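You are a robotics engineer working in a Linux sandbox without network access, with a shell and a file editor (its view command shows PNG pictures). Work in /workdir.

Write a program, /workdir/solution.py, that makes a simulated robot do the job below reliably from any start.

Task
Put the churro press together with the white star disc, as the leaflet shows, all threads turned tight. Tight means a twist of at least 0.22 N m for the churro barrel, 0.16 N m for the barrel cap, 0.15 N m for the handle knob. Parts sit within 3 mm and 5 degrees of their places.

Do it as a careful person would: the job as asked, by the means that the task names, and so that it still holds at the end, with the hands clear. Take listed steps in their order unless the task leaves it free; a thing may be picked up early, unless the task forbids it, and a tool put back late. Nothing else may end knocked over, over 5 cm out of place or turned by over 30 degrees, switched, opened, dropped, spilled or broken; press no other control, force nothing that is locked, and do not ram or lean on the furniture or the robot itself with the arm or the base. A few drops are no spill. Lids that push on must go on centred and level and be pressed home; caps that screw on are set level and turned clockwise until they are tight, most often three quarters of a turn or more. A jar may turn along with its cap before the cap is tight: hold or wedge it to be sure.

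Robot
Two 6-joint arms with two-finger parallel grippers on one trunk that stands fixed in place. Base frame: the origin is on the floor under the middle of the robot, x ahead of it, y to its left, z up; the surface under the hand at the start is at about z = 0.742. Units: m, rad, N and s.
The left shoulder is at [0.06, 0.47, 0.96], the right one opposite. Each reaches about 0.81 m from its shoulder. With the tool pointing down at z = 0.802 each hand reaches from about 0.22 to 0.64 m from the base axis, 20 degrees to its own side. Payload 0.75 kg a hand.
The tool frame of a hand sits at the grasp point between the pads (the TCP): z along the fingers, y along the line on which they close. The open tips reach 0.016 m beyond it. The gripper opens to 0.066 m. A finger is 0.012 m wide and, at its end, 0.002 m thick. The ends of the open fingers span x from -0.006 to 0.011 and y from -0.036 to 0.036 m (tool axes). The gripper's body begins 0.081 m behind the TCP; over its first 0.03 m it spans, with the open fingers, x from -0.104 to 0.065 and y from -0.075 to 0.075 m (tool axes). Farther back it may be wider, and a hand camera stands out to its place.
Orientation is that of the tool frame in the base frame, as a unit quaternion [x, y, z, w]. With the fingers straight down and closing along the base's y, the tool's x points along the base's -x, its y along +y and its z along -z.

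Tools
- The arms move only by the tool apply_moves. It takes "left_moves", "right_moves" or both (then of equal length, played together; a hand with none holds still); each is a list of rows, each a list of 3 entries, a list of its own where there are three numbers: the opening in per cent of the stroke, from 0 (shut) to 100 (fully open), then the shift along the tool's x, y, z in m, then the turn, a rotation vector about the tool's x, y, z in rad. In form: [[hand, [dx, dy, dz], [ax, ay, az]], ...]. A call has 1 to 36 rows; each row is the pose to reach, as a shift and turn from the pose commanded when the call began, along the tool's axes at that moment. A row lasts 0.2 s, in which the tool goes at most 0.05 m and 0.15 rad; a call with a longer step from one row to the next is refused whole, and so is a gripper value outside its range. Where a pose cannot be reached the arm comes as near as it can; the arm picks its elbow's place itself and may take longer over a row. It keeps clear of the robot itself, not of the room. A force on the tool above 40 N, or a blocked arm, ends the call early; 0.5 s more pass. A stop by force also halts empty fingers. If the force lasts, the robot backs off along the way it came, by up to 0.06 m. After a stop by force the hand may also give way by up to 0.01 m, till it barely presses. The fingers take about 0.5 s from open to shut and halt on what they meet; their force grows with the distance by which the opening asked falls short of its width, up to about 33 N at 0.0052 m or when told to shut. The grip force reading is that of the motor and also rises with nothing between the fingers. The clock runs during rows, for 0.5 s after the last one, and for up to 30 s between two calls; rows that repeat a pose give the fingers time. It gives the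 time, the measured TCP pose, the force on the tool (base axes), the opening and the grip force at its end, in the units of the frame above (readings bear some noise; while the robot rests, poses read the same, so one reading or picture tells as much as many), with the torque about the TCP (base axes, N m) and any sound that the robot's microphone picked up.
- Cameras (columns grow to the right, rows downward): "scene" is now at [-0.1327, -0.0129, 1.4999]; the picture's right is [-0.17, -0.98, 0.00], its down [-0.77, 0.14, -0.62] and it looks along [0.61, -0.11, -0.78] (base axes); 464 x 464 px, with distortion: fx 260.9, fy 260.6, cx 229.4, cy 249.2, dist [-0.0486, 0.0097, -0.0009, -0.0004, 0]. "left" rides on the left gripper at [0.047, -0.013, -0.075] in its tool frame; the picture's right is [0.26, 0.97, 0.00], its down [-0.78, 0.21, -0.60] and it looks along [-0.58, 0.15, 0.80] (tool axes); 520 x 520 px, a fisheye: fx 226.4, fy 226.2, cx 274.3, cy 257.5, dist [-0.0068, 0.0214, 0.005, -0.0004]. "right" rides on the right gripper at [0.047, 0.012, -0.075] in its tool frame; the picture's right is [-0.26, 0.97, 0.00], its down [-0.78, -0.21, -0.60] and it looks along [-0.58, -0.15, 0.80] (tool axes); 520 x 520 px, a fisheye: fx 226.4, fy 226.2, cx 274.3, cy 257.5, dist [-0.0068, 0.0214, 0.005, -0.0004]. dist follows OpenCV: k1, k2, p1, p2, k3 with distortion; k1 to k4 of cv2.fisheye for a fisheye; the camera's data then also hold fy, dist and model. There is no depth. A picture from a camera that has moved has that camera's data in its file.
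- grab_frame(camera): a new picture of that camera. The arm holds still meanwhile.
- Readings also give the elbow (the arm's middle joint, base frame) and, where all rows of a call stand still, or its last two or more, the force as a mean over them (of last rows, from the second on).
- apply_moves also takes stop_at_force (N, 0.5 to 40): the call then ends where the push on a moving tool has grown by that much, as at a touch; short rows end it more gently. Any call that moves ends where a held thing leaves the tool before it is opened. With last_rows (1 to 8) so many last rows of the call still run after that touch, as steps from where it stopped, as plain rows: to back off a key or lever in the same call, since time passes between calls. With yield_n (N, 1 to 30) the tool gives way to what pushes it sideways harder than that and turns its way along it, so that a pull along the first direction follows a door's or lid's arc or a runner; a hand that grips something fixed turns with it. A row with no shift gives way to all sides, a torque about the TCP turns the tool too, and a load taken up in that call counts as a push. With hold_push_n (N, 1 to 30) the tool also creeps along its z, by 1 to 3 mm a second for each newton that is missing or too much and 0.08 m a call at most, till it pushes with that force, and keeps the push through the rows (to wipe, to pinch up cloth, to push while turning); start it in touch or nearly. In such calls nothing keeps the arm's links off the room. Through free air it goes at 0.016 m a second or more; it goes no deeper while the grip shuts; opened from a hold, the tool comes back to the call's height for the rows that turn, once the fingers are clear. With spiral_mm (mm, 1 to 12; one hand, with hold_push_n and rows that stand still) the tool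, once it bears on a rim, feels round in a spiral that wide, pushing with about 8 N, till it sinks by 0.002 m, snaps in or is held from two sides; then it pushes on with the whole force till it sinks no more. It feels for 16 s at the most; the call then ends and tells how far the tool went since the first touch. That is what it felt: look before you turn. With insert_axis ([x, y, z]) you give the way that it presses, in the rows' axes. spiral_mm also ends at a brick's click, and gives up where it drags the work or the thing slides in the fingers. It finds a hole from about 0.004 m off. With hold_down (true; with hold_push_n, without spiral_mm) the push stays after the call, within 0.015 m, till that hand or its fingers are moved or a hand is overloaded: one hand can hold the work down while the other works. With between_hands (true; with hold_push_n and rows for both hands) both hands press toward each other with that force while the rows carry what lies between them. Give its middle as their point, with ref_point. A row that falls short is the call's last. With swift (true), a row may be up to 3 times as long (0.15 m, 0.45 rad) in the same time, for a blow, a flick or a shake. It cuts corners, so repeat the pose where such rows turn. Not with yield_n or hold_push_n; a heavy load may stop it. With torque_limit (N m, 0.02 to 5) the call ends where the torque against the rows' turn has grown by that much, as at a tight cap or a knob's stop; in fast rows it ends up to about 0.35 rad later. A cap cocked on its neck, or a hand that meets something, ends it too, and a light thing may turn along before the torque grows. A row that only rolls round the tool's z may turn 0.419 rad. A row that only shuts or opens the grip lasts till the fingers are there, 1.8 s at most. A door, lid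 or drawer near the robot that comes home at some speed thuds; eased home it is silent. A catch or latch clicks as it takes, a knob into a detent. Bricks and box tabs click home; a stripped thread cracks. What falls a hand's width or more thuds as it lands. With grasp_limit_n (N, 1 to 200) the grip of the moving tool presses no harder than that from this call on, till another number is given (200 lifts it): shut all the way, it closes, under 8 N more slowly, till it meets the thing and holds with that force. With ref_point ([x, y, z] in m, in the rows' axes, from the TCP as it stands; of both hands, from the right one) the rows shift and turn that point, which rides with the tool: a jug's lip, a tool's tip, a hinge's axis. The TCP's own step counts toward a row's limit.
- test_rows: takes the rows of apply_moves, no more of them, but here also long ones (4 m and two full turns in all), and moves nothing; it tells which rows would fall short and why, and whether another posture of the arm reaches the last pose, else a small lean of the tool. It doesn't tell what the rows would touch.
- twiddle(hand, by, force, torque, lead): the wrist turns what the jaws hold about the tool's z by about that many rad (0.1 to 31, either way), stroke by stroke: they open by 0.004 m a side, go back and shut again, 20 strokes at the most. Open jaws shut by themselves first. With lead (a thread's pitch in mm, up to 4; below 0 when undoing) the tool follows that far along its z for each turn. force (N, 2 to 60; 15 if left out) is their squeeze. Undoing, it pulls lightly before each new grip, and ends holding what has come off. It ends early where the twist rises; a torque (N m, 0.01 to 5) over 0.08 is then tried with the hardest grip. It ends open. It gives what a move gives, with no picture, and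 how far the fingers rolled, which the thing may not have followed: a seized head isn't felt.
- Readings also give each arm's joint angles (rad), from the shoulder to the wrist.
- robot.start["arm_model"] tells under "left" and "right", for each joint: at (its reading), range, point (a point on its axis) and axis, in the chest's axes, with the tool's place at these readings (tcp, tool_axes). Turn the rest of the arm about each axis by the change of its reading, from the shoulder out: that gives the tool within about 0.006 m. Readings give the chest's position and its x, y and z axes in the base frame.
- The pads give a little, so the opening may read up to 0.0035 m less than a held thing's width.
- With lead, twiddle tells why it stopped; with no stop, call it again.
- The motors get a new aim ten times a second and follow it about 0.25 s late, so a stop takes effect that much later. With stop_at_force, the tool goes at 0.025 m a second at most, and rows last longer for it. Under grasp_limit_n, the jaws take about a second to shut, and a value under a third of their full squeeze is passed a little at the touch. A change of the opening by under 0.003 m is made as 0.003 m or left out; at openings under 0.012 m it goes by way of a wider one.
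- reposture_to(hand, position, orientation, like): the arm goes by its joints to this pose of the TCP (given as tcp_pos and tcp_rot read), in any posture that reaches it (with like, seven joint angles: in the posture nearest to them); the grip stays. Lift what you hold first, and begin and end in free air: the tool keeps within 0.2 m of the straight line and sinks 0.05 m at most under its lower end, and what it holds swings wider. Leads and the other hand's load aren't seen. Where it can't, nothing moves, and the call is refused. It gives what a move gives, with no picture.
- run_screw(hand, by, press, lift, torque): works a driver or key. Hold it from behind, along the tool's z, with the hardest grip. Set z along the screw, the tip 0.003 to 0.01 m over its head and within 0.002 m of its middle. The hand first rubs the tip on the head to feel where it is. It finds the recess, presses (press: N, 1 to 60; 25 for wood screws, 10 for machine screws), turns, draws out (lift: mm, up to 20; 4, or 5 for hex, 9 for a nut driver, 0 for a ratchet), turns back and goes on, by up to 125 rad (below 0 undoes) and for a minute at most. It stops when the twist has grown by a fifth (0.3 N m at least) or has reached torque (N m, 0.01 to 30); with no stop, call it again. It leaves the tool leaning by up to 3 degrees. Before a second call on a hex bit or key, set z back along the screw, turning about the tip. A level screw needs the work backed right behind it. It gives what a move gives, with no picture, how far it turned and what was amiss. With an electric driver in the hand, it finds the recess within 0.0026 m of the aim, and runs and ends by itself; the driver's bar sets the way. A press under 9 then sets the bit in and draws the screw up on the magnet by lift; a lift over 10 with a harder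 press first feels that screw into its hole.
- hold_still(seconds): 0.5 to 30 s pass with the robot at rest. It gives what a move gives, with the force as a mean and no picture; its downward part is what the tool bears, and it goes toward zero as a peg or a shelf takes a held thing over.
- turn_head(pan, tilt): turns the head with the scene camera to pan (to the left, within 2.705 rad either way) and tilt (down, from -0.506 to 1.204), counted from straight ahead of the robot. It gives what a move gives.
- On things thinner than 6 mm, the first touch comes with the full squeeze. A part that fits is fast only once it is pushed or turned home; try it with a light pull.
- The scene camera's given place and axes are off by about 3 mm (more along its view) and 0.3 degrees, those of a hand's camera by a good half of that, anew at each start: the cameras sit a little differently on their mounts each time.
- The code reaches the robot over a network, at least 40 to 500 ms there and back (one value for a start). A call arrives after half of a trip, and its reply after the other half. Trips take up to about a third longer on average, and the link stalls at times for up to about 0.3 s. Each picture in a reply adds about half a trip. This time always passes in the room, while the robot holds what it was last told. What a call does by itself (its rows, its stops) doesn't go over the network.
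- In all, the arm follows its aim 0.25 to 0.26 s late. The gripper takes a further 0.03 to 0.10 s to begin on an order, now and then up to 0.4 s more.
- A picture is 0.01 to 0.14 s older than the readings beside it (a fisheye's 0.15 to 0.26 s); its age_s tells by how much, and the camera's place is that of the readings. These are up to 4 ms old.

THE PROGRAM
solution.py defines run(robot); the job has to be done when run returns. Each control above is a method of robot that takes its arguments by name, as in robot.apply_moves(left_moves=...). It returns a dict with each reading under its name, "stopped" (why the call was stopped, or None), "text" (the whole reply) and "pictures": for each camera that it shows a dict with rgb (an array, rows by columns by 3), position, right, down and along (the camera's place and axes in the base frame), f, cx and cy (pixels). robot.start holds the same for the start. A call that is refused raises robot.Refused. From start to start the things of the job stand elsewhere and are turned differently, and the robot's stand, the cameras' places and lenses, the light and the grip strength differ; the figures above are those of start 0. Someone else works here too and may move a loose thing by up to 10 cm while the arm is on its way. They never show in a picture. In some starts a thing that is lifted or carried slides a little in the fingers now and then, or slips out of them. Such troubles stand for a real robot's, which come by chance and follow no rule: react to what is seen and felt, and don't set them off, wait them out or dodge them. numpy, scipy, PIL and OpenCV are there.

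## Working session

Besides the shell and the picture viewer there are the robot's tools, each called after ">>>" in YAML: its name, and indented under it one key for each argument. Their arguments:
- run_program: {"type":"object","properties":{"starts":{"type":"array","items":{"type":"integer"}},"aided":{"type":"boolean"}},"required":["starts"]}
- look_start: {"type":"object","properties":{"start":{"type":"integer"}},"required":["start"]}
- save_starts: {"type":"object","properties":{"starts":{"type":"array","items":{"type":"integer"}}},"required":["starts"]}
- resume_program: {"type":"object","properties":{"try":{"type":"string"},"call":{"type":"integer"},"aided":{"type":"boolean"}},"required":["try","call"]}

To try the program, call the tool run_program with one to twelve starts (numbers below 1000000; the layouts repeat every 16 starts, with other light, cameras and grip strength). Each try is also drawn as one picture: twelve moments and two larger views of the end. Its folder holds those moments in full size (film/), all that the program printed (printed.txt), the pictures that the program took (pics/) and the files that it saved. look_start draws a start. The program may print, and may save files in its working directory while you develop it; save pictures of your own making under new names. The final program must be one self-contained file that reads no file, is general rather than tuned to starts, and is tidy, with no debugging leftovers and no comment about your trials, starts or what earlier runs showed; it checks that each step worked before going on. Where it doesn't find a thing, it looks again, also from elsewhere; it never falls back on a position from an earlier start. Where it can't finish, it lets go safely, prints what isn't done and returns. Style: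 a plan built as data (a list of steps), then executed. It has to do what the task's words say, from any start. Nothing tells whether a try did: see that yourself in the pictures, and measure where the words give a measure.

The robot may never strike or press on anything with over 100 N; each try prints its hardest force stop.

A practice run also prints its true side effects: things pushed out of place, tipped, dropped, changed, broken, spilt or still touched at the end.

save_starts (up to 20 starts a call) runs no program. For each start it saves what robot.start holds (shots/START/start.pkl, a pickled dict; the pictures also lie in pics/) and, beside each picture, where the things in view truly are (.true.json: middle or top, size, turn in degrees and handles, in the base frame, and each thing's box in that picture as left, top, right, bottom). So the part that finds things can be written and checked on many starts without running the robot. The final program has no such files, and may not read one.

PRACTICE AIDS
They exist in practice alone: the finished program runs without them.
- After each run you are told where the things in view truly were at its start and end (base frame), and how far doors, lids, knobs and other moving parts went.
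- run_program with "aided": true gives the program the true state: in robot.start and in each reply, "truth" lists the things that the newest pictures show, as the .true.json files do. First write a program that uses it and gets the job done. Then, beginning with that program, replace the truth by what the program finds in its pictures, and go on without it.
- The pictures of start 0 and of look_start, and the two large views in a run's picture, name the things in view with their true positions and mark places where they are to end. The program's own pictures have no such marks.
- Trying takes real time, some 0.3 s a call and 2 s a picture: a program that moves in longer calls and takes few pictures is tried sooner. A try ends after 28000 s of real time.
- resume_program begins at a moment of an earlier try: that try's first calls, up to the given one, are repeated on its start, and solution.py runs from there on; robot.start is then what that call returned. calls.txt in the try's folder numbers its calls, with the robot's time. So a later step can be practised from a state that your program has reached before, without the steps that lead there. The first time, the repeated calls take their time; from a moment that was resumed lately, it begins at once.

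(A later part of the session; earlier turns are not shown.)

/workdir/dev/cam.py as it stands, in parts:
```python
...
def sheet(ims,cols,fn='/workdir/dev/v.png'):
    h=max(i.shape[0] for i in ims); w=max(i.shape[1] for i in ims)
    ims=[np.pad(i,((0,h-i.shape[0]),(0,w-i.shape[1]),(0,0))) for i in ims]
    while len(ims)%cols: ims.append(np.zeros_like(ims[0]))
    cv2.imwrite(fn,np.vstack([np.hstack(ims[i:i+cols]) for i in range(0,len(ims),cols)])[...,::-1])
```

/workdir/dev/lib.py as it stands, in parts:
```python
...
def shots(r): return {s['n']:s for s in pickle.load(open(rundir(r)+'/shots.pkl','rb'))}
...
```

>>> run_program:
  starts: [16,17,18,19,20,21,22,23]
  aided: true

```text
start 16: the program ran to its end; ended at 85 s after 27 calls; force stops 0; side effects: none; picture: runs/032_start16/film.png
truly, at the start (base frame, m): churro press foot middle [0.578, -0.172, 0.765], turned 139.0 degrees; star disc middle [0.415, 0.167, 0.768], turned 88.0 degrees; sealing ring middle [0.33, 0.17, 0.767], turned 88.0 degrees; plunger middle [0.397, -0.033, 0.834], turned 10.0 degrees; cross handle middle [0.485, 0.036, 0.755], turned 152.0 degrees; churro barrel middle [0.71, -0.286, 0.774], turned 114.0 degrees; barrel cap middle [0.404, -0.182, 0.757], turned 12.0 degrees; handle knob middle [0.483, -0.167, 0.757], turned -68.0 degrees; disc board middle [0.415, 0.167, 0.756], turned -92.0 degrees; ribbon disc middle [0.5, 0.163, 0.768], turned 88.0 degrees; clamp bar middle [0.546, 0.285, 0.754], turned -92.0 degrees; hoof yoke middle [0.558, 0.36, 0.783], turned -92.0 degrees
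truly, at the end (base frame, m): churro press foot middle [0.578, -0.172, 0.765], turned 139.0 degrees; star disc middle [0.415, 0.167, 0.768], turned 88.0 degrees; sealing ring middle [0.33, 0.17, 0.767], turned 88.0 degrees; plunger middle [0.397, -0.033, 0.834], turned 10.0 degrees; cross handle middle [0.485, 0.036, 0.755], turned 152.0 degrees; churro barrel middle [0.71, -0.286, 0.774], turned 114.0 degrees; barrel cap middle [0.404, -0.182, 0.757], turned 12.0 degrees; handle knob middle [0.483, -0.167, 0.757], turned -68.0 degrees; wooden post middle [0.397, 0.473, 0.761], turned -92.0 degrees; wooden brace middle [0.4, 0.673, 0.756], turned -92.0 degrees; brown pizza box right front ear middle [0.46, -0.708, 0.749], turned to -0.0 degrees (shut 90.0, open 0.0); glide ring middle [0.413, 0.77, 0.752], turned 88.0 degrees
truly, parts that move: brown pizza box right front ear turns from 90 (shut) to 0 (open) degrees: -0 at the start, -0 to -0 on the way, -0 at the end

start 17: the program ran to its end; ended at 93 s after 27 calls; force stops 0; side effects: none; picture: runs/032_start17/film.png
truly, at the start (base frame, m): churro press foot middle [0.586, -0.044, 0.76], turned -85.0 degrees; star disc middle [0.412, 0.283, 0.763], turned 76.0 degrees; sealing ring middle [0.33, 0.303, 0.762], turned 76.0 degrees; plunger middle [0.474, -0.045, 0.828], turned 49.0 degrees; cross handle middle [0.366, -0.054, 0.749], turned -50.0 degrees; churro barrel middle [0.548, 0.058, 0.768], turned -178.0 degrees; barrel cap middle [0.395, 0.126, 0.752], turned -55.0 degrees; handle knob middle [0.532, 0.151, 0.751], turned -9.0 degrees; disc board middle [0.412, 0.283, 0.751], turned -104.0 degrees; ribbon disc middle [0.495, 0.262, 0.763], turned 76.0 degrees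; clamp bar middle [0.519, 0.388, 0.749], turned -90.0 degrees; hoof yoke middle [0.529, 0.463, 0.778], turned -90.0 degrees; wooden post middle [0.365, 0.57, 0.756], turned -90.0 degrees; leaflet middle [0.764, 0.086, 0.874], turned -92.0 degrees
truly, at the end (base frame, m): churro press foot middle [0.586, -0.044, 0.76], turned -85.0 degrees; star disc middle [0.412, 0.283, 0.763], turned 76.0 degrees; sealing ring middle [0.33, 0.303, 0.762], turned 76.0 degrees; plunger middle [0.474, -0.045, 0.828], turned 49.0 degrees; cross handle middle [0.366, -0.054, 0.749], turned -50.0 degrees; churro barrel middle [0.548, 0.058, 0.768], turned -178.0 degrees; barrel cap middle [0.395, 0.126, 0.752], turned -55.0 degrees; handle knob middle [0.532, 0.151, 0.751], turned -9.0 degrees; wooden post middle [0.365, 0.57, 0.756], turned -90.0 degrees; brown pizza box right front ear middle [0.466, -0.608, 0.743], turned to -0.0 degrees (shut 90.0, open 0.0); wooden brace middle [0.361, 0.77, 0.751], turned -90.0 degrees; hoof yoke middle [0.529, 0.463, 0.778], turned -90.0 degrees; disc board middle [0.412, 0.283, 0.751], turned -104.0 degrees; brown pizza box right side middle [0.466, -0.726, 0.743], turned to 0.0 degrees (shut 90.0, open 0.0)
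truly, parts that move: brown pizza box right front ear turns from 90 (shut) to 0 (open) degrees: -0 at the start, -0 to -0 on the way, -0 at the end; brown pizza box right side turns from 90 (shut) to 0 (open) degrees: 0 at the start, 0 to 0 on the way, 0 at the end

start 18: the program ran to its end; ended at 84 s after 27 calls; force stops 0; side effects: none; picture: runs/032_start18/film.png
truly, at the start (base frame, m): churro press foot middle [0.464, 0.131, 0.752], turned 174.0 degrees; star disc middle [0.393, 0.275, 0.755], turned 92.0 degrees; sealing ring middle [0.308, 0.271, 0.754], turned 92.0 degrees; plunger middle [0.356, 0.097, 0.82], turned -86.0 degrees; cross handle middle [0.555, -0.039, 0.741], turned -176.0 degrees; churro barrel middle [0.334, -0.097, 0.761], turned 70.0 degrees; barrel cap middle [0.597, 0.122, 0.744], turned -77.0 degrees; handle knob middle [0.445, 0.388, 0.743], turned 168.0 degrees; ribbon disc middle [0.478, 0.279, 0.755], turned 92.0 degrees; disc board middle [0.393, 0.275, 0.743], turned -88.0 degrees; clamp bar middle [0.48, 0.455, 0.741], turned -83.0 degrees; hoof yoke middle [0.481, 0.53, 0.77], turned -83.0 degrees; leaflet middle [0.785, 0.24, 0.867], turned -79.0 degrees; wooden post middle [0.305, 0.617, 0.748], turned -83.0 degrees
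truly, at the end (base frame, m): churro press foot middle [0.464, 0.131, 0.752], turned 174.0 degrees; star disc middle [0.393, 0.275, 0.755], turned 92.0 degrees; sealing ring middle [0.308, 0.271, 0.754], turned 92.0 degrees; plunger middle [0.356, 0.097, 0.82], turned -86.0 degrees; cross handle middle [0.555, -0.039, 0.741], turned -176.0 degrees; churro barrel middle [0.334, -0.097, 0.761], turned 70.0 degrees; barrel cap middle [0.597, 0.122, 0.744], turned -77.0 degrees; handle knob middle [0.445, 0.388, 0.743], turned 168.0 degrees; wooden post middle [0.305, 0.617, 0.748], turned -83.0 degrees; hoof yoke middle [0.481, 0.53, 0.77], turned -83.0 degrees; clamp bar middle [0.48, 0.455, 0.741], turned -83.0 degrees; disc board middle [0.393, 0.275, 0.743], turned -88.0 degrees; wooden brace middle [0.277, 0.815, 0.743], turned -83.0 degrees

start 19: the program ran to its end; ended at 92 s after 27 calls; force stops 0; side effects: none; picture: runs/032_start19/film.png
truly, at the start (base frame, m): churro press foot middle [0.568, -0.169, 0.75], turned 168.0 degrees; star disc middle [0.509, 0.162, 0.753], turned 85.0 degrees; sealing ring middle [0.424, 0.169, 0.752], turned 85.0 degrees; plunger middle [0.504, -0.264, 0.818], turned -18.0 degrees; cross handle middle [0.586, 0.036, 0.739], turned 61.0 degrees; churro barrel middle [0.367, -0.172, 0.758], turned 170.0 degrees; barrel cap middle [0.388, -0.007, 0.742], turned -96.0 degrees; handle knob middle [0.451, -0.086, 0.741], turned 177.0 degrees; disc board middle [0.509, 0.162, 0.741], turned -95.0 degrees; clamp bar middle [0.515, 0.262, 0.739], turned -89.0 degrees; ribbon disc middle [0.593, 0.155, 0.753], turned 85.0 degrees; hoof yoke middle [0.523, 0.337, 0.768], turned -89.0 degrees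; wooden post middle [0.356, 0.441, 0.746], turned -89.0 degrees
truly, at the end (base frame, m): churro press foot middle [0.568, -0.169, 0.75], turned 168.0 degrees; star disc middle [0.509, 0.162, 0.753], turned 85.0 degrees; sealing ring middle [0.424, 0.169, 0.752], turned 85.0 degrees; plunger middle [0.504, -0.264, 0.818], turned -18.0 degrees; cross handle middle [0.586, 0.036, 0.739], turned 61.0 degrees; churro barrel middle [0.367, -0.172, 0.758], turned 170.0 degrees; barrel cap middle [0.388, -0.007, 0.742], turned -96.0 degrees; handle knob middle [0.451, -0.086, 0.741], turned 177.0 degrees; wooden post middle [0.356, 0.441, 0.746], turned -89.0 degrees; wooden brace middle [0.347, 0.64, 0.741], turned -89.0 degrees; glide ring middle [0.355, 0.739, 0.736], turned 91.0 degrees; ham stand board middle [0.518, 0.587, 0.756], turned -89.0 degrees

start 20: the program ran to its end; ended at 85 s after 27 calls; force stops 0; side effects: none; picture: runs/032_start20/film.png
truly, at the start (base frame, m): churro press foot middle [0.352, -0.039, 0.753], turned 9.0 degrees; star disc middle [0.344, 0.13, 0.756], turned 90.0 degrees; sealing ring middle [0.259, 0.129, 0.755], turned 90.0 degrees; plunger middle [0.555, -0.222, 0.821], turned -59.0 degrees; cross handle middle [0.315, -0.32, 0.742], turned 31.0 degrees; churro barrel middle [0.35, -0.198, 0.761], turned -159.0 degrees; barrel cap middle [0.525, -0.026, 0.745], turned 178.0 degrees; handle knob middle [0.505, 0.059, 0.744], turned -11.0 degrees; disc board middle [0.344, 0.13, 0.744], turned -90.0 degrees; ribbon disc middle [0.429, 0.13, 0.756], turned 90.0 degrees; clamp bar middle [0.438, 0.277, 0.742], turned -86.0 degrees; hoof yoke middle [0.443, 0.352, 0.771], turned -86.0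 degrees
truly, at the end (base frame, m): churro press foot middle [0.352, -0.039, 0.753], turned 9.0 degrees; star disc middle [0.344, 0.13, 0.756], turned 90.0 degrees; sealing ring middle [0.259, 0.129, 0.755], turned 90.0 degrees; plunger middle [0.555, -0.222, 0.821], turned -59.0 degrees; cross handle middle [0.315, -0.32, 0.742], turned 31.0 degrees; churro barrel middle [0.35, -0.198, 0.761], turned -159.0 degrees; barrel cap middle [0.525, -0.026, 0.745], turned 178.0 degrees; handle knob middle [0.505, 0.059, 0.744], turned -11.0 degrees; wooden post middle [0.271, 0.447, 0.749], turned -86.0 degrees; wooden brace middle [0.252, 0.647, 0.744], turned -86.0 degrees; ham stand board middle [0.425, 0.602, 0.759], turned -86.0 degrees; glide ring middle [0.255, 0.745, 0.739], turned 94.0 degrees; hoof yoke middle [0.443, 0.352, 0.771], turned -86.0 degrees; brown pizza box right front ear middle [0.458, -0.72, 0.736], turned to -0.0 degrees (shut 90.0, open 0.0)
truly, parts that move: brown pizza box right front ear turns from 90 (shut) to 0 (open) degrees: -0 at the start, -0 to -0 on the way, -0 at the end

start 21: the program ran to its end; ended at 16 s after 6 calls; force stops 0; side effects: none; picture: runs/032_start21/film.png
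truly, at the start (base frame, m): churro press foot middle [0.576, -0.242, 0.752], turned 58.0 degrees; star disc middle [0.671, 0.154, 0.755], turned 59.0 degrees; sealing ring middle [0.598, 0.198, 0.754], turned 59.0 degrees; plunger middle [0.648, -0.139, 0.82], turned 63.0 degrees; cross handle middle [0.453, -0.097, 0.741], turned 111.0 degrees; churro barrel middle [0.546, 0.056, 0.761], turned -86.0 degrees; barrel cap middle [0.36, -0.051, 0.744], turned 39.0 degrees; handle knob middle [0.432, 0.017, 0.744], turned -117.0 degrees
truly, at the end (base frame, m): churro press foot middle [0.576, -0.242, 0.752], turned 58.0 degrees; star disc middle [0.671, 0.154, 0.755], turned 59.0 degrees; sealing ring middle [0.598, 0.198, 0.754], turned 59.0 degrees; plunger middle [0.648, -0.139, 0.82], turned 63.0 degrees; cross handle middle [0.453, -0.097, 0.741], turned 111.0 degrees; churro barrel middle [0.546, 0.056, 0.761], turned -86.0 degrees; barrel cap middle [0.36, -0.051, 0.744], turned 39.0 degrees; handle knob middle [0.432, 0.017, 0.744], turned -117.0 degrees; brown pizza box inner wall middle [0.253, -0.573, 0.736], turned to 0.0 degrees (shut 90.0, open 0.0); brown pizza box wall top middle [0.236, -0.594, 0.736], turned to -0.0 degrees (shut 90.0, open 0.0); brown pizza box front wall middle [0.218, -0.615, 0.736], turned to -0.0 degrees (shut 90.0, open 0.0); brown pizza box left front ear middle [0.303, -0.685, 0.736], turned to -0.0 degrees (shut 90.0, open 0.0); brown pizza box middle [0.142, -0.702, 0.736], turned 139.0 degrees; brown pizza box right side middle [0.059, -0.63, 0.736], turned to 0.0 degrees (shut 90.0, open 0.0); brown pizza box left side middle [0.226, -0.774, 0.736], turned to 0.0 degrees (shut 90.0, open 0.0)
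truly, parts that move: brown pizza box inner wall turns from 90 (shut) to 0 (open) degrees: 0 at the start, 0 to 0 on the way, 0 at the end; brown pizza box wall top turns from 90 (shut) to 0 (open) degrees: -0 at the start, -0 to -0 on the way, -0 at the end; brown pizza box front wall turns from 90 (shut) to 0 (open) degrees: -0 at the start, -0 to -0 on the way, -0 at the end; brown pizza box left front ear turns from 90 (shut) to 0 (open) degrees: -0 at the start, -0 to -0 on the way, -0 at the end; brown pizza box right side turns from 90 (shut) to 0 (open) degrees: 0 at the start, 0 to 0 on the way, 0 at the end; brown pizza box left side turns from 90 (shut) to 0 (open) degrees: 0 at the start, 0 to 0 on the way, 0 at the end
 h=robot.truth['disc board']['foot_top_z'][0]; w.state[0]=h-TABLE_HEIGHT; w.doubt[0,0]=.002**2
      ~~~~~~~~~~~^^^^^^^^^^^^^^
KeyError: 'disc board'

start 22: the program ran to its end; ended at 88 s after 27 calls; force stops 0; side effects: none; picture: runs/032_start22/film.png
truly, at the start (base frame, m): churro press foot middle [0.58, 0.179, 0.749], turned -148.0 degrees; star disc middle [0.509, 0.339, 0.752], turned 98.0 degrees; sealing ring middle [0.425, 0.327, 0.751], turned 98.0 degrees; plunger middle [0.307, 0.027, 0.818], turned 86.0 degrees; cross handle middle [0.456, -0.17, 0.739], turned 143.0 degrees; churro barrel middle [0.432, 0.048, 0.758], turned 18.0 degrees; barrel cap middle [0.488, -0.068, 0.741], turned 73.0 degrees; handle knob middle [0.603, -0.02, 0.741], turned 13.0 degrees; disc board middle [0.509, 0.339, 0.74], turned -82.0 degrees; clamp bar middle [0.509, 0.431, 0.738], turned -85.0 degrees; ribbon disc middle [0.593, 0.35, 0.752], turned 98.0 degrees; hoof yoke middle [0.512, 0.507, 0.767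], turned -85.0 degrees; wooden post middle [0.337, 0.598, 0.745], turned -85.0 degrees; leaflet middle [0.791, 0.21, 0.864], turned -85.0 degrees
truly, at the end (base frame, m): churro press foot middle [0.58, 0.179, 0.749], turned -148.0 degrees; star disc middle [0.509, 0.339, 0.752], turned 98.0 degrees; sealing ring middle [0.425, 0.327, 0.751], turned 98.0 degrees; plunger middle [0.307, 0.027, 0.818], turned 86.0 degrees; cross handle middle [0.456, -0.17, 0.739], turned 143.0 degrees; churro barrel middle [0.432, 0.048, 0.758], turned 18.0 degrees; barrel cap middle [0.488, -0.068, 0.741], turned 73.0 degrees; handle knob middle [0.603, -0.02, 0.741], turned 13.0 degrees; wooden post middle [0.337, 0.598, 0.745], turned -85.0 degrees; hoof yoke middle [0.512, 0.507, 0.767], turned -85.0 degrees; clamp bar middle [0.509, 0.431, 0.738], turned -85.0 degrees; wooden brace middle [0.314, 0.797, 0.74], turned -85.0 degrees

start 23: the program ran to its end; ended at 96 s after 27 calls; force stops 0; side effects: none; picture: runs/032_start23/film.png
truly, at the start (base frame, m): churro press foot middle [0.551, 0.116, 0.752], turned -4.0 degrees; star disc middle [0.452, 0.271, 0.755], turned 102.0 degrees; sealing ring middle [0.368, 0.254, 0.754], turned 102.0 degrees; plunger middle [0.385, -0.16, 0.821], turned 24.0 degrees; cross handle middle [0.362, -0.044, 0.742], turned 148.0 degrees; churro barrel middle [0.505, -0.096, 0.761], turned 36.0 degrees; barrel cap middle [0.444, 0.055, 0.744], turned -98.0 degrees; handle knob middle [0.566, 0.004, 0.744], turned 37.0 degrees; disc board middle [0.452, 0.271, 0.743], turned -78.0 degrees; ribbon disc middle [0.535, 0.288, 0.755], turned 102.0 degrees; clamp bar middle [0.51, 0.387, 0.741], turned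 -92.0 degrees; hoof yoke middle [0.522, 0.461, 0.77], turned -92.0 degrees
truly, at the end (base frame, m): churro press foot middle [0.551, 0.116, 0.752], turned -4.0 degrees; star disc middle [0.452, 0.271, 0.755], turned 102.0 degrees; sealing ring middle [0.368, 0.254, 0.754], turned 102.0 degrees; plunger middle [0.385, -0.16, 0.821], turned 24.0 degrees; cross handle middle [0.362, -0.044, 0.742], turned 148.0 degrees; churro barrel middle [0.505, -0.096, 0.761], turned 36.0 degrees; barrel cap middle [0.444, 0.055, 0.744], turned -98.0 degrees; handle knob middle [0.566, 0.004, 0.744], turned 37.0 degrees; wooden post middle [0.361, 0.573, 0.748], turned -92.0 degrees; brown pizza box right front ear middle [0.429, -0.607, 0.736], turned to -0.0 degrees (shut 90.0, open 0.0); hoof yoke middle [0.522, 0.461, 0.77], turned -92.0 degrees; wooden brace middle [0.362, 0.774, 0.743], turned -92.0 degrees; brown pizza box right side middle [0.425, -0.724, 0.736], turned to 0.0 degrees (shut 90.0, open 0.0); clamp bar middle [0.51, 0.387, 0.741], turned -92.0 degrees
truly, parts that move: brown pizza box right front ear turns from 90 (shut) to 0 (open) degrees: -0 at the start, -0 to -0 on the way, -0 at the end; brown pizza box right side turns from 90 (shut) to 0 (open) degrees: 0 at the start, 0 to 0 on the way, 0 at the end
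```

>>> run_program:
  starts: [25,26,27,28,29,31]
  aided: true

```text
start 25: the program ran to its end; ended at 87 s after 27 calls; force stops 0; side effects: none; picture: runs/033_start25/film.png
truly, at the start (base frame, m): churro press foot middle [0.505, -0.173, 0.753], turned 138.0 degrees; star disc middle [0.512, 0.157, 0.756], turned 84.0 degrees; sealing ring middle [0.427, 0.166, 0.755], turned 84.0 degrees; plunger middle [0.631, -0.064, 0.821], turned -82.0 degrees; cross handle middle [0.377, -0.019, 0.742], turned -93.0 degrees; churro barrel middle [0.613, 0.029, 0.762], turned 8.0 degrees; barrel cap middle [0.642, -0.147, 0.745], turned -47.0 degrees; handle knob middle [0.424, 0.07, 0.745], turned -3.0 degrees; disc board middle [0.512, 0.157, 0.744], turned -96.0 degrees; ribbon disc middle [0.596, 0.149, 0.756], turned 84.0 degrees
truly, at the end (base frame, m): churro press foot middle [0.505, -0.173, 0.753], turned 138.0 degrees; star disc middle [0.512, 0.157, 0.756], turned 84.0 degrees; sealing ring middle [0.427, 0.166, 0.755], turned 84.0 degrees; plunger middle [0.631, -0.064, 0.821], turned -82.0 degrees; cross handle middle [0.377, -0.019, 0.742], turned -93.0 degrees; churro barrel middle [0.613, 0.029, 0.762], turned 8.0 degrees; barrel cap middle [0.642, -0.147, 0.745], turned -47.0 degrees; handle knob middle [0.424, 0.07, 0.745], turned -3.0 degrees; wooden post middle [0.408, 0.557, 0.749], turned -91.0 degrees; brown pizza box right front ear middle [0.496, -0.622, 0.737], turned to -0.0 degrees (shut 90.0, open 0.0); wooden brace middle [0.406, 0.757, 0.744], turned -91.0 degrees
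truly, parts that move: brown pizza box right front ear turns from 90 (shut) to 0 (open) degrees: -0 at the start, -0 to -0 on the way, -0 at the end

start 26: the program ran to its end; ended at 85 s after 27 calls; force stops 0; side effects: none; picture: runs/033_start26/film.png
truly, at the start (base frame, m): churro press foot middle [0.559, -0.246, 0.763], turned 153.0 degrees; star disc middle [0.432, 0.137, 0.766], turned 99.0 degrees; sealing ring middle [0.348, 0.123, 0.765], turned 99.0 degrees; plunger middle [0.462, -0.14, 0.832], turned 71.0 degrees; cross handle middle [0.549, -0.006, 0.753], turned 174.0 degrees; churro barrel middle [0.714, -0.244, 0.772], turned 104.0 degrees; barrel cap middle [0.314, -0.271, 0.755], turned -176.0 degrees; handle knob middle [0.44, -0.264, 0.755], turned 123.0 degrees; disc board middle [0.432, 0.137, 0.754], turned -81.0 degrees; ribbon disc middle [0.516, 0.151, 0.766], turned 99.0 degrees
truly, at the end (base frame, m): churro press foot middle [0.559, -0.246, 0.763], turned 153.0 degrees; star disc middle [0.432, 0.137, 0.766], turned 99.0 degrees; sealing ring middle [0.348, 0.123, 0.765], turned 99.0 degrees; plunger middle [0.462, -0.14, 0.832], turned 71.0 degrees; cross handle middle [0.549, -0.006, 0.753], turned 174.0 degrees; churro barrel middle [0.714, -0.244, 0.772], turned 104.0 degrees; barrel cap middle [0.314, -0.271, 0.755], turned -176.0 degrees; handle knob middle [0.44, -0.264, 0.755], turned 123.0 degrees; wooden post middle [0.386, 0.447, 0.759], turned -91.0 degrees; wooden brace middle [0.385, 0.647, 0.754], turned -91.0 degrees; glide ring middle [0.396, 0.744, 0.75], turned 89.0 degrees; ham stand board middle [0.553, 0.587, 0.77], turned -91.0 degrees

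start 27: the program ran to its end; ended at 84 s after 27 calls; force stops 0; side effects: none; picture: runs/033_start27/film.png
truly, at the start (base frame, m): churro press foot middle [0.443, -0.013, 0.757], turned -117.0 degrees; star disc middle [0.462, 0.118, 0.76], turned 88.0 degrees; sealing ring middle [0.377, 0.121, 0.759], turned 88.0 degrees; plunger middle [0.291, -0.167, 0.825], turned -5.0 degrees; cross handle middle [0.412, -0.118, 0.746], turned -162.0 degrees; churro barrel middle [0.532, -0.231, 0.765], turned -37.0 degrees; barrel cap middle [0.397, -0.302, 0.749], turned 64.0 degrees; handle knob middle [0.565, -0.006, 0.748], turned 108.0 degrees; disc board middle [0.462, 0.118, 0.748], turned -92.0 degrees; ribbon disc middle [0.547, 0.116, 0.76], turned 88.0 degrees; clamp bar middle [0.473, 0.285, 0.746], turned -87.0 degrees; hoof yoke middle [0.479, 0.36, 0.775], turned -87.0 degrees; leaflet middle [0.734, 0.09, 0.871], turned -83.0 degrees
truly, at the end (base frame, m): churro press foot middle [0.443, -0.013, 0.757], turned -117.0 degrees; star disc middle [0.462, 0.118, 0.76], turned 88.0 degrees; sealing ring middle [0.377, 0.121, 0.759], turned 88.0 degrees; plunger middle [0.291, -0.167, 0.825], turned -5.0 degrees; cross handle middle [0.412, -0.118, 0.746], turned -162.0 degrees; churro barrel middle [0.532, -0.231, 0.765], turned -37.0 degrees; barrel cap middle [0.397, -0.302, 0.749], turned 64.0 degrees; handle knob middle [0.565, -0.006, 0.748], turned 108.0 degrees; wooden post middle [0.308, 0.458, 0.753], turned -87.0 degrees; wooden brace middle [0.293, 0.657, 0.748], turned -87.0 degrees; ham stand board middle [0.465, 0.61, 0.763], turned -87.0 degrees; glide ring middle [0.297, 0.756, 0.743], turned 93.0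 degrees; hoof yoke middle [0.479, 0.36, 0.775], turned -87.0 degrees

start 28: the program ran to its end; ended at 87 s after 27 calls; force stops 0; side effects: none; picture: runs/033_start28/film.png
truly, at the start (base frame, m): churro press foot middle [0.5, 0.109, 0.756], turned -169.0 degrees; star disc middle [0.39, 0.318, 0.759], turned 88.0 degrees; sealing ring middle [0.305, 0.322, 0.758], turned 88.0 degrees; plunger middle [0.42, -0.121, 0.824], turned -7.0 degrees; cross handle middle [0.237, 0.048, 0.745], turned 112.0 degrees; churro barrel middle [0.525, -0.016, 0.765], turned 88.0 degrees; barrel cap middle [0.368, 0.065, 0.748], turned -154.0 degrees; handle knob middle [0.342, 0.139, 0.747], turned -132.0 degrees; disc board middle [0.39, 0.318, 0.747], turned -92.0 degrees; ribbon disc middle [0.475, 0.314, 0.759], turned 88.0 degrees; clamp bar middle [0.442, 0.444, 0.745], turned -87.0 degrees; hoof yoke middle [0.447, 0.52, 0.774], turned -87.0 degrees; wooden post middle [0.276, 0.617, 0.752], turned -87.0 degrees; leaflet middle [0.711, 0.143, 0.871], turned -86.0 degrees
truly, at the end (base frame, m): churro press foot middle [0.5, 0.109, 0.756], turned -169.0 degrees; star disc middle [0.39, 0.318, 0.759], turned 88.0 degrees; sealing ring middle [0.305, 0.322, 0.758], turned 88.0 degrees; plunger middle [0.42, -0.121, 0.824], turned -7.0 degrees; cross handle middle [0.237, 0.048, 0.745], turned 112.0 degrees; churro barrel middle [0.525, -0.016, 0.765], turned 88.0 degrees; barrel cap middle [0.368, 0.065, 0.748], turned -154.0 degrees; handle knob middle [0.342, 0.139, 0.747], turned -132.0 degrees; wooden post middle [0.276, 0.617, 0.752], turned -87.0 degrees; hoof yoke middle [0.447, 0.52, 0.774], turned -87.0 degrees;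 clamp bar middle [0.442, 0.444, 0.745], turned -87.0 degrees; brown pizza box right front ear middle [0.449, -0.553, 0.739], turned to -0.0 degrees (shut 90.0, open 0.0); disc board middle [0.39, 0.318, 0.747], turned -92.0 degrees; brown pizza box right side middle [0.456, -0.67, 0.739], turned to 0.0 degrees (shut 90.0, open 0.0); ribbon disc middle [0.475, 0.314, 0.759], turned 88.0 degrees; wooden brace middle [0.26, 0.817, 0.747], turned -87.0 degrees
truly, parts that move: brown pizza box right front ear turns from 90 (shut) to 0 (open) degrees: -0 at the start, -0 to -0 on the way, -0 at the end; brown pizza box right side turns from 90 (shut) to 0 (open) degrees: 0 at the start, 0 to 0 on the way, 0 at the end; brown pizza box inner wall turns from 90 (shut) to 0 (open) degrees: 0 at the start, 0 to 0 on the way, 0 at the end

start 29: the program ran to its end; ended at 99 s after 27 calls; force stops 0; side effects: none; picture: runs/033_start29/film.png
truly, at the start (base frame, m): churro press foot middle [0.467, -0.002, 0.765], turned -7.0 degrees; star disc middle [0.537, 0.139, 0.768], turned 106.0 degrees; sealing ring middle [0.455, 0.115, 0.767], turned 106.0 degrees; plunger middle [0.603, -0.18, 0.833], turned -19.0 degrees; cross handle middle [0.378, -0.005, 0.754], turned 87.0 degrees; churro barrel middle [0.624, 0.007, 0.774], turned -21.0 degrees; barrel cap middle [0.422, -0.149, 0.757], turned -67.0 degrees; handle knob middle [0.403, 0.245, 0.757], turned -29.0 degrees; disc board middle [0.537, 0.139, 0.756], turned -74.0 degrees; ribbon disc middle [0.619, 0.163, 0.768], turned 106.0 degrees; clamp bar middle [0.536, 0.36, 0.754], turned -85.0 degrees; hoof yoke middle [0.54, 0.435, 0.783], turned -85.0 degrees; wooden post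 middle [0.366, 0.527, 0.761], turned -85.0 degrees
truly, at the end (base frame, m): churro press foot middle [0.467, -0.002, 0.765], turned -7.0 degrees; star disc middle [0.537, 0.139, 0.768], turned 106.0 degrees; sealing ring middle [0.455, 0.115, 0.767], turned 106.0 degrees; plunger middle [0.603, -0.18, 0.833], turned -19.0 degrees; cross handle middle [0.378, -0.005, 0.754], turned 87.0 degrees; churro barrel middle [0.624, 0.007, 0.774], turned -21.0 degrees; barrel cap middle [0.422, -0.149, 0.757], turned -67.0 degrees; handle knob middle [0.403, 0.245, 0.757], turned -29.0 degrees; wooden post middle [0.366, 0.527, 0.761], turned -85.0 degrees; wooden brace middle [0.344, 0.726, 0.756], turned -85.0 degrees; hoof yoke middle [0.54, 0.435, 0.783], turned -85.0 degrees; ham stand board middle [0.518, 0.684, 0.772], turned -85.0 degrees

start 31: the program ran to its end; ended at 84 s after 27 calls; force stops 0; side effects: none; picture: runs/033_start31/film.png
truly, at the start (base frame, m): churro press foot middle [0.515, 0.191, 0.753], turned -177.0 degrees; star disc middle [0.485, 0.309, 0.756], turned 110.0 degrees; sealing ring middle [0.405, 0.28, 0.755], turned 110.0 degrees; plunger middle [0.486, -0.152, 0.821], turned 79.0 degrees; cross handle middle [0.532, -0.038, 0.742], turned -99.0 degrees; churro barrel middle [0.361, 0.049, 0.762], turned 74.0 degrees; barrel cap middle [0.404, -0.073, 0.745], turned 147.0 degrees; handle knob middle [0.51, 0.094, 0.745], turned 4.0 degrees; disc board middle [0.485, 0.309, 0.744], turned -70.0 degrees; clamp bar middle [0.473, 0.442, 0.742], turned -83.0 degrees; ribbon disc middle [0.565, 0.337, 0.756], turned 110.0 degrees; hoof yoke middle [0.474, 0.518, 0.771], turned -83.0 degrees; wooden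 post middle [0.297, 0.604, 0.749], turned -83.0 degrees
truly, at the end (base frame, m): churro press foot middle [0.515, 0.191, 0.753], turned -177.0 degrees; star disc middle [0.485, 0.309, 0.756], turned 110.0 degrees; sealing ring middle [0.405, 0.28, 0.755], turned 110.0 degrees; plunger middle [0.486, -0.152, 0.821], turned 79.0 degrees; cross handle middle [0.532, -0.038, 0.742], turned -99.0 degrees; churro barrel middle [0.361, 0.049, 0.762], turned 74.0 degrees; barrel cap middle [0.404, -0.073, 0.745], turned 147.0 degrees; handle knob middle [0.51, 0.094, 0.745], turned 4.0 degrees; wooden post middle [0.297, 0.604, 0.749], turned -83.0 degrees; hoof yoke middle [0.474, 0.518, 0.771], turned -83.0 degrees; clamp bar middle [0.473, 0.442, 0.742], turned -83.0 degrees; wooden brace middle [0.269, 0.802, 0.744], turned -83.0 degrees
```

```bash
cd /workdir/dev && cat cam.py | tail -8; cat > t6.py <<'E'
from lib import *
S=shots('032_start16'); sheet([cv2.resize(cv2.imdecode(s['png'],1),(400,400),interpolation=cv2.INTER_AREA) for s in S.values()],5)
E
python t6.py
```

```text
    D=z+u[...,None]*x+v[...,None]*y
    m=proj(pic,D@camR(pic)).astype(np.float32)
    return cv2.remap(pic['rgb'],m[...,0],m[...,1],cv2.INTER_CUBIC)
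def sheet(ims,cols,fn='/workdir/dev/v.png'):
    h=max(i.shape[0] for i in ims); w=max(i.shape[1] for i in ims)
    ims=[np.pad(i,((0,h-i.shape[0]),(0,w-i.shape[1]),(0,0))) for i in ims]
    while len(ims)%cols: ims.append(np.zeros_like(ims[0]))
    cv2.imwrite(fn,np.vstack([np.hstack(ims[i:i+cols]) for i in range(0,len(ims),cols)])[...,::-1])
```

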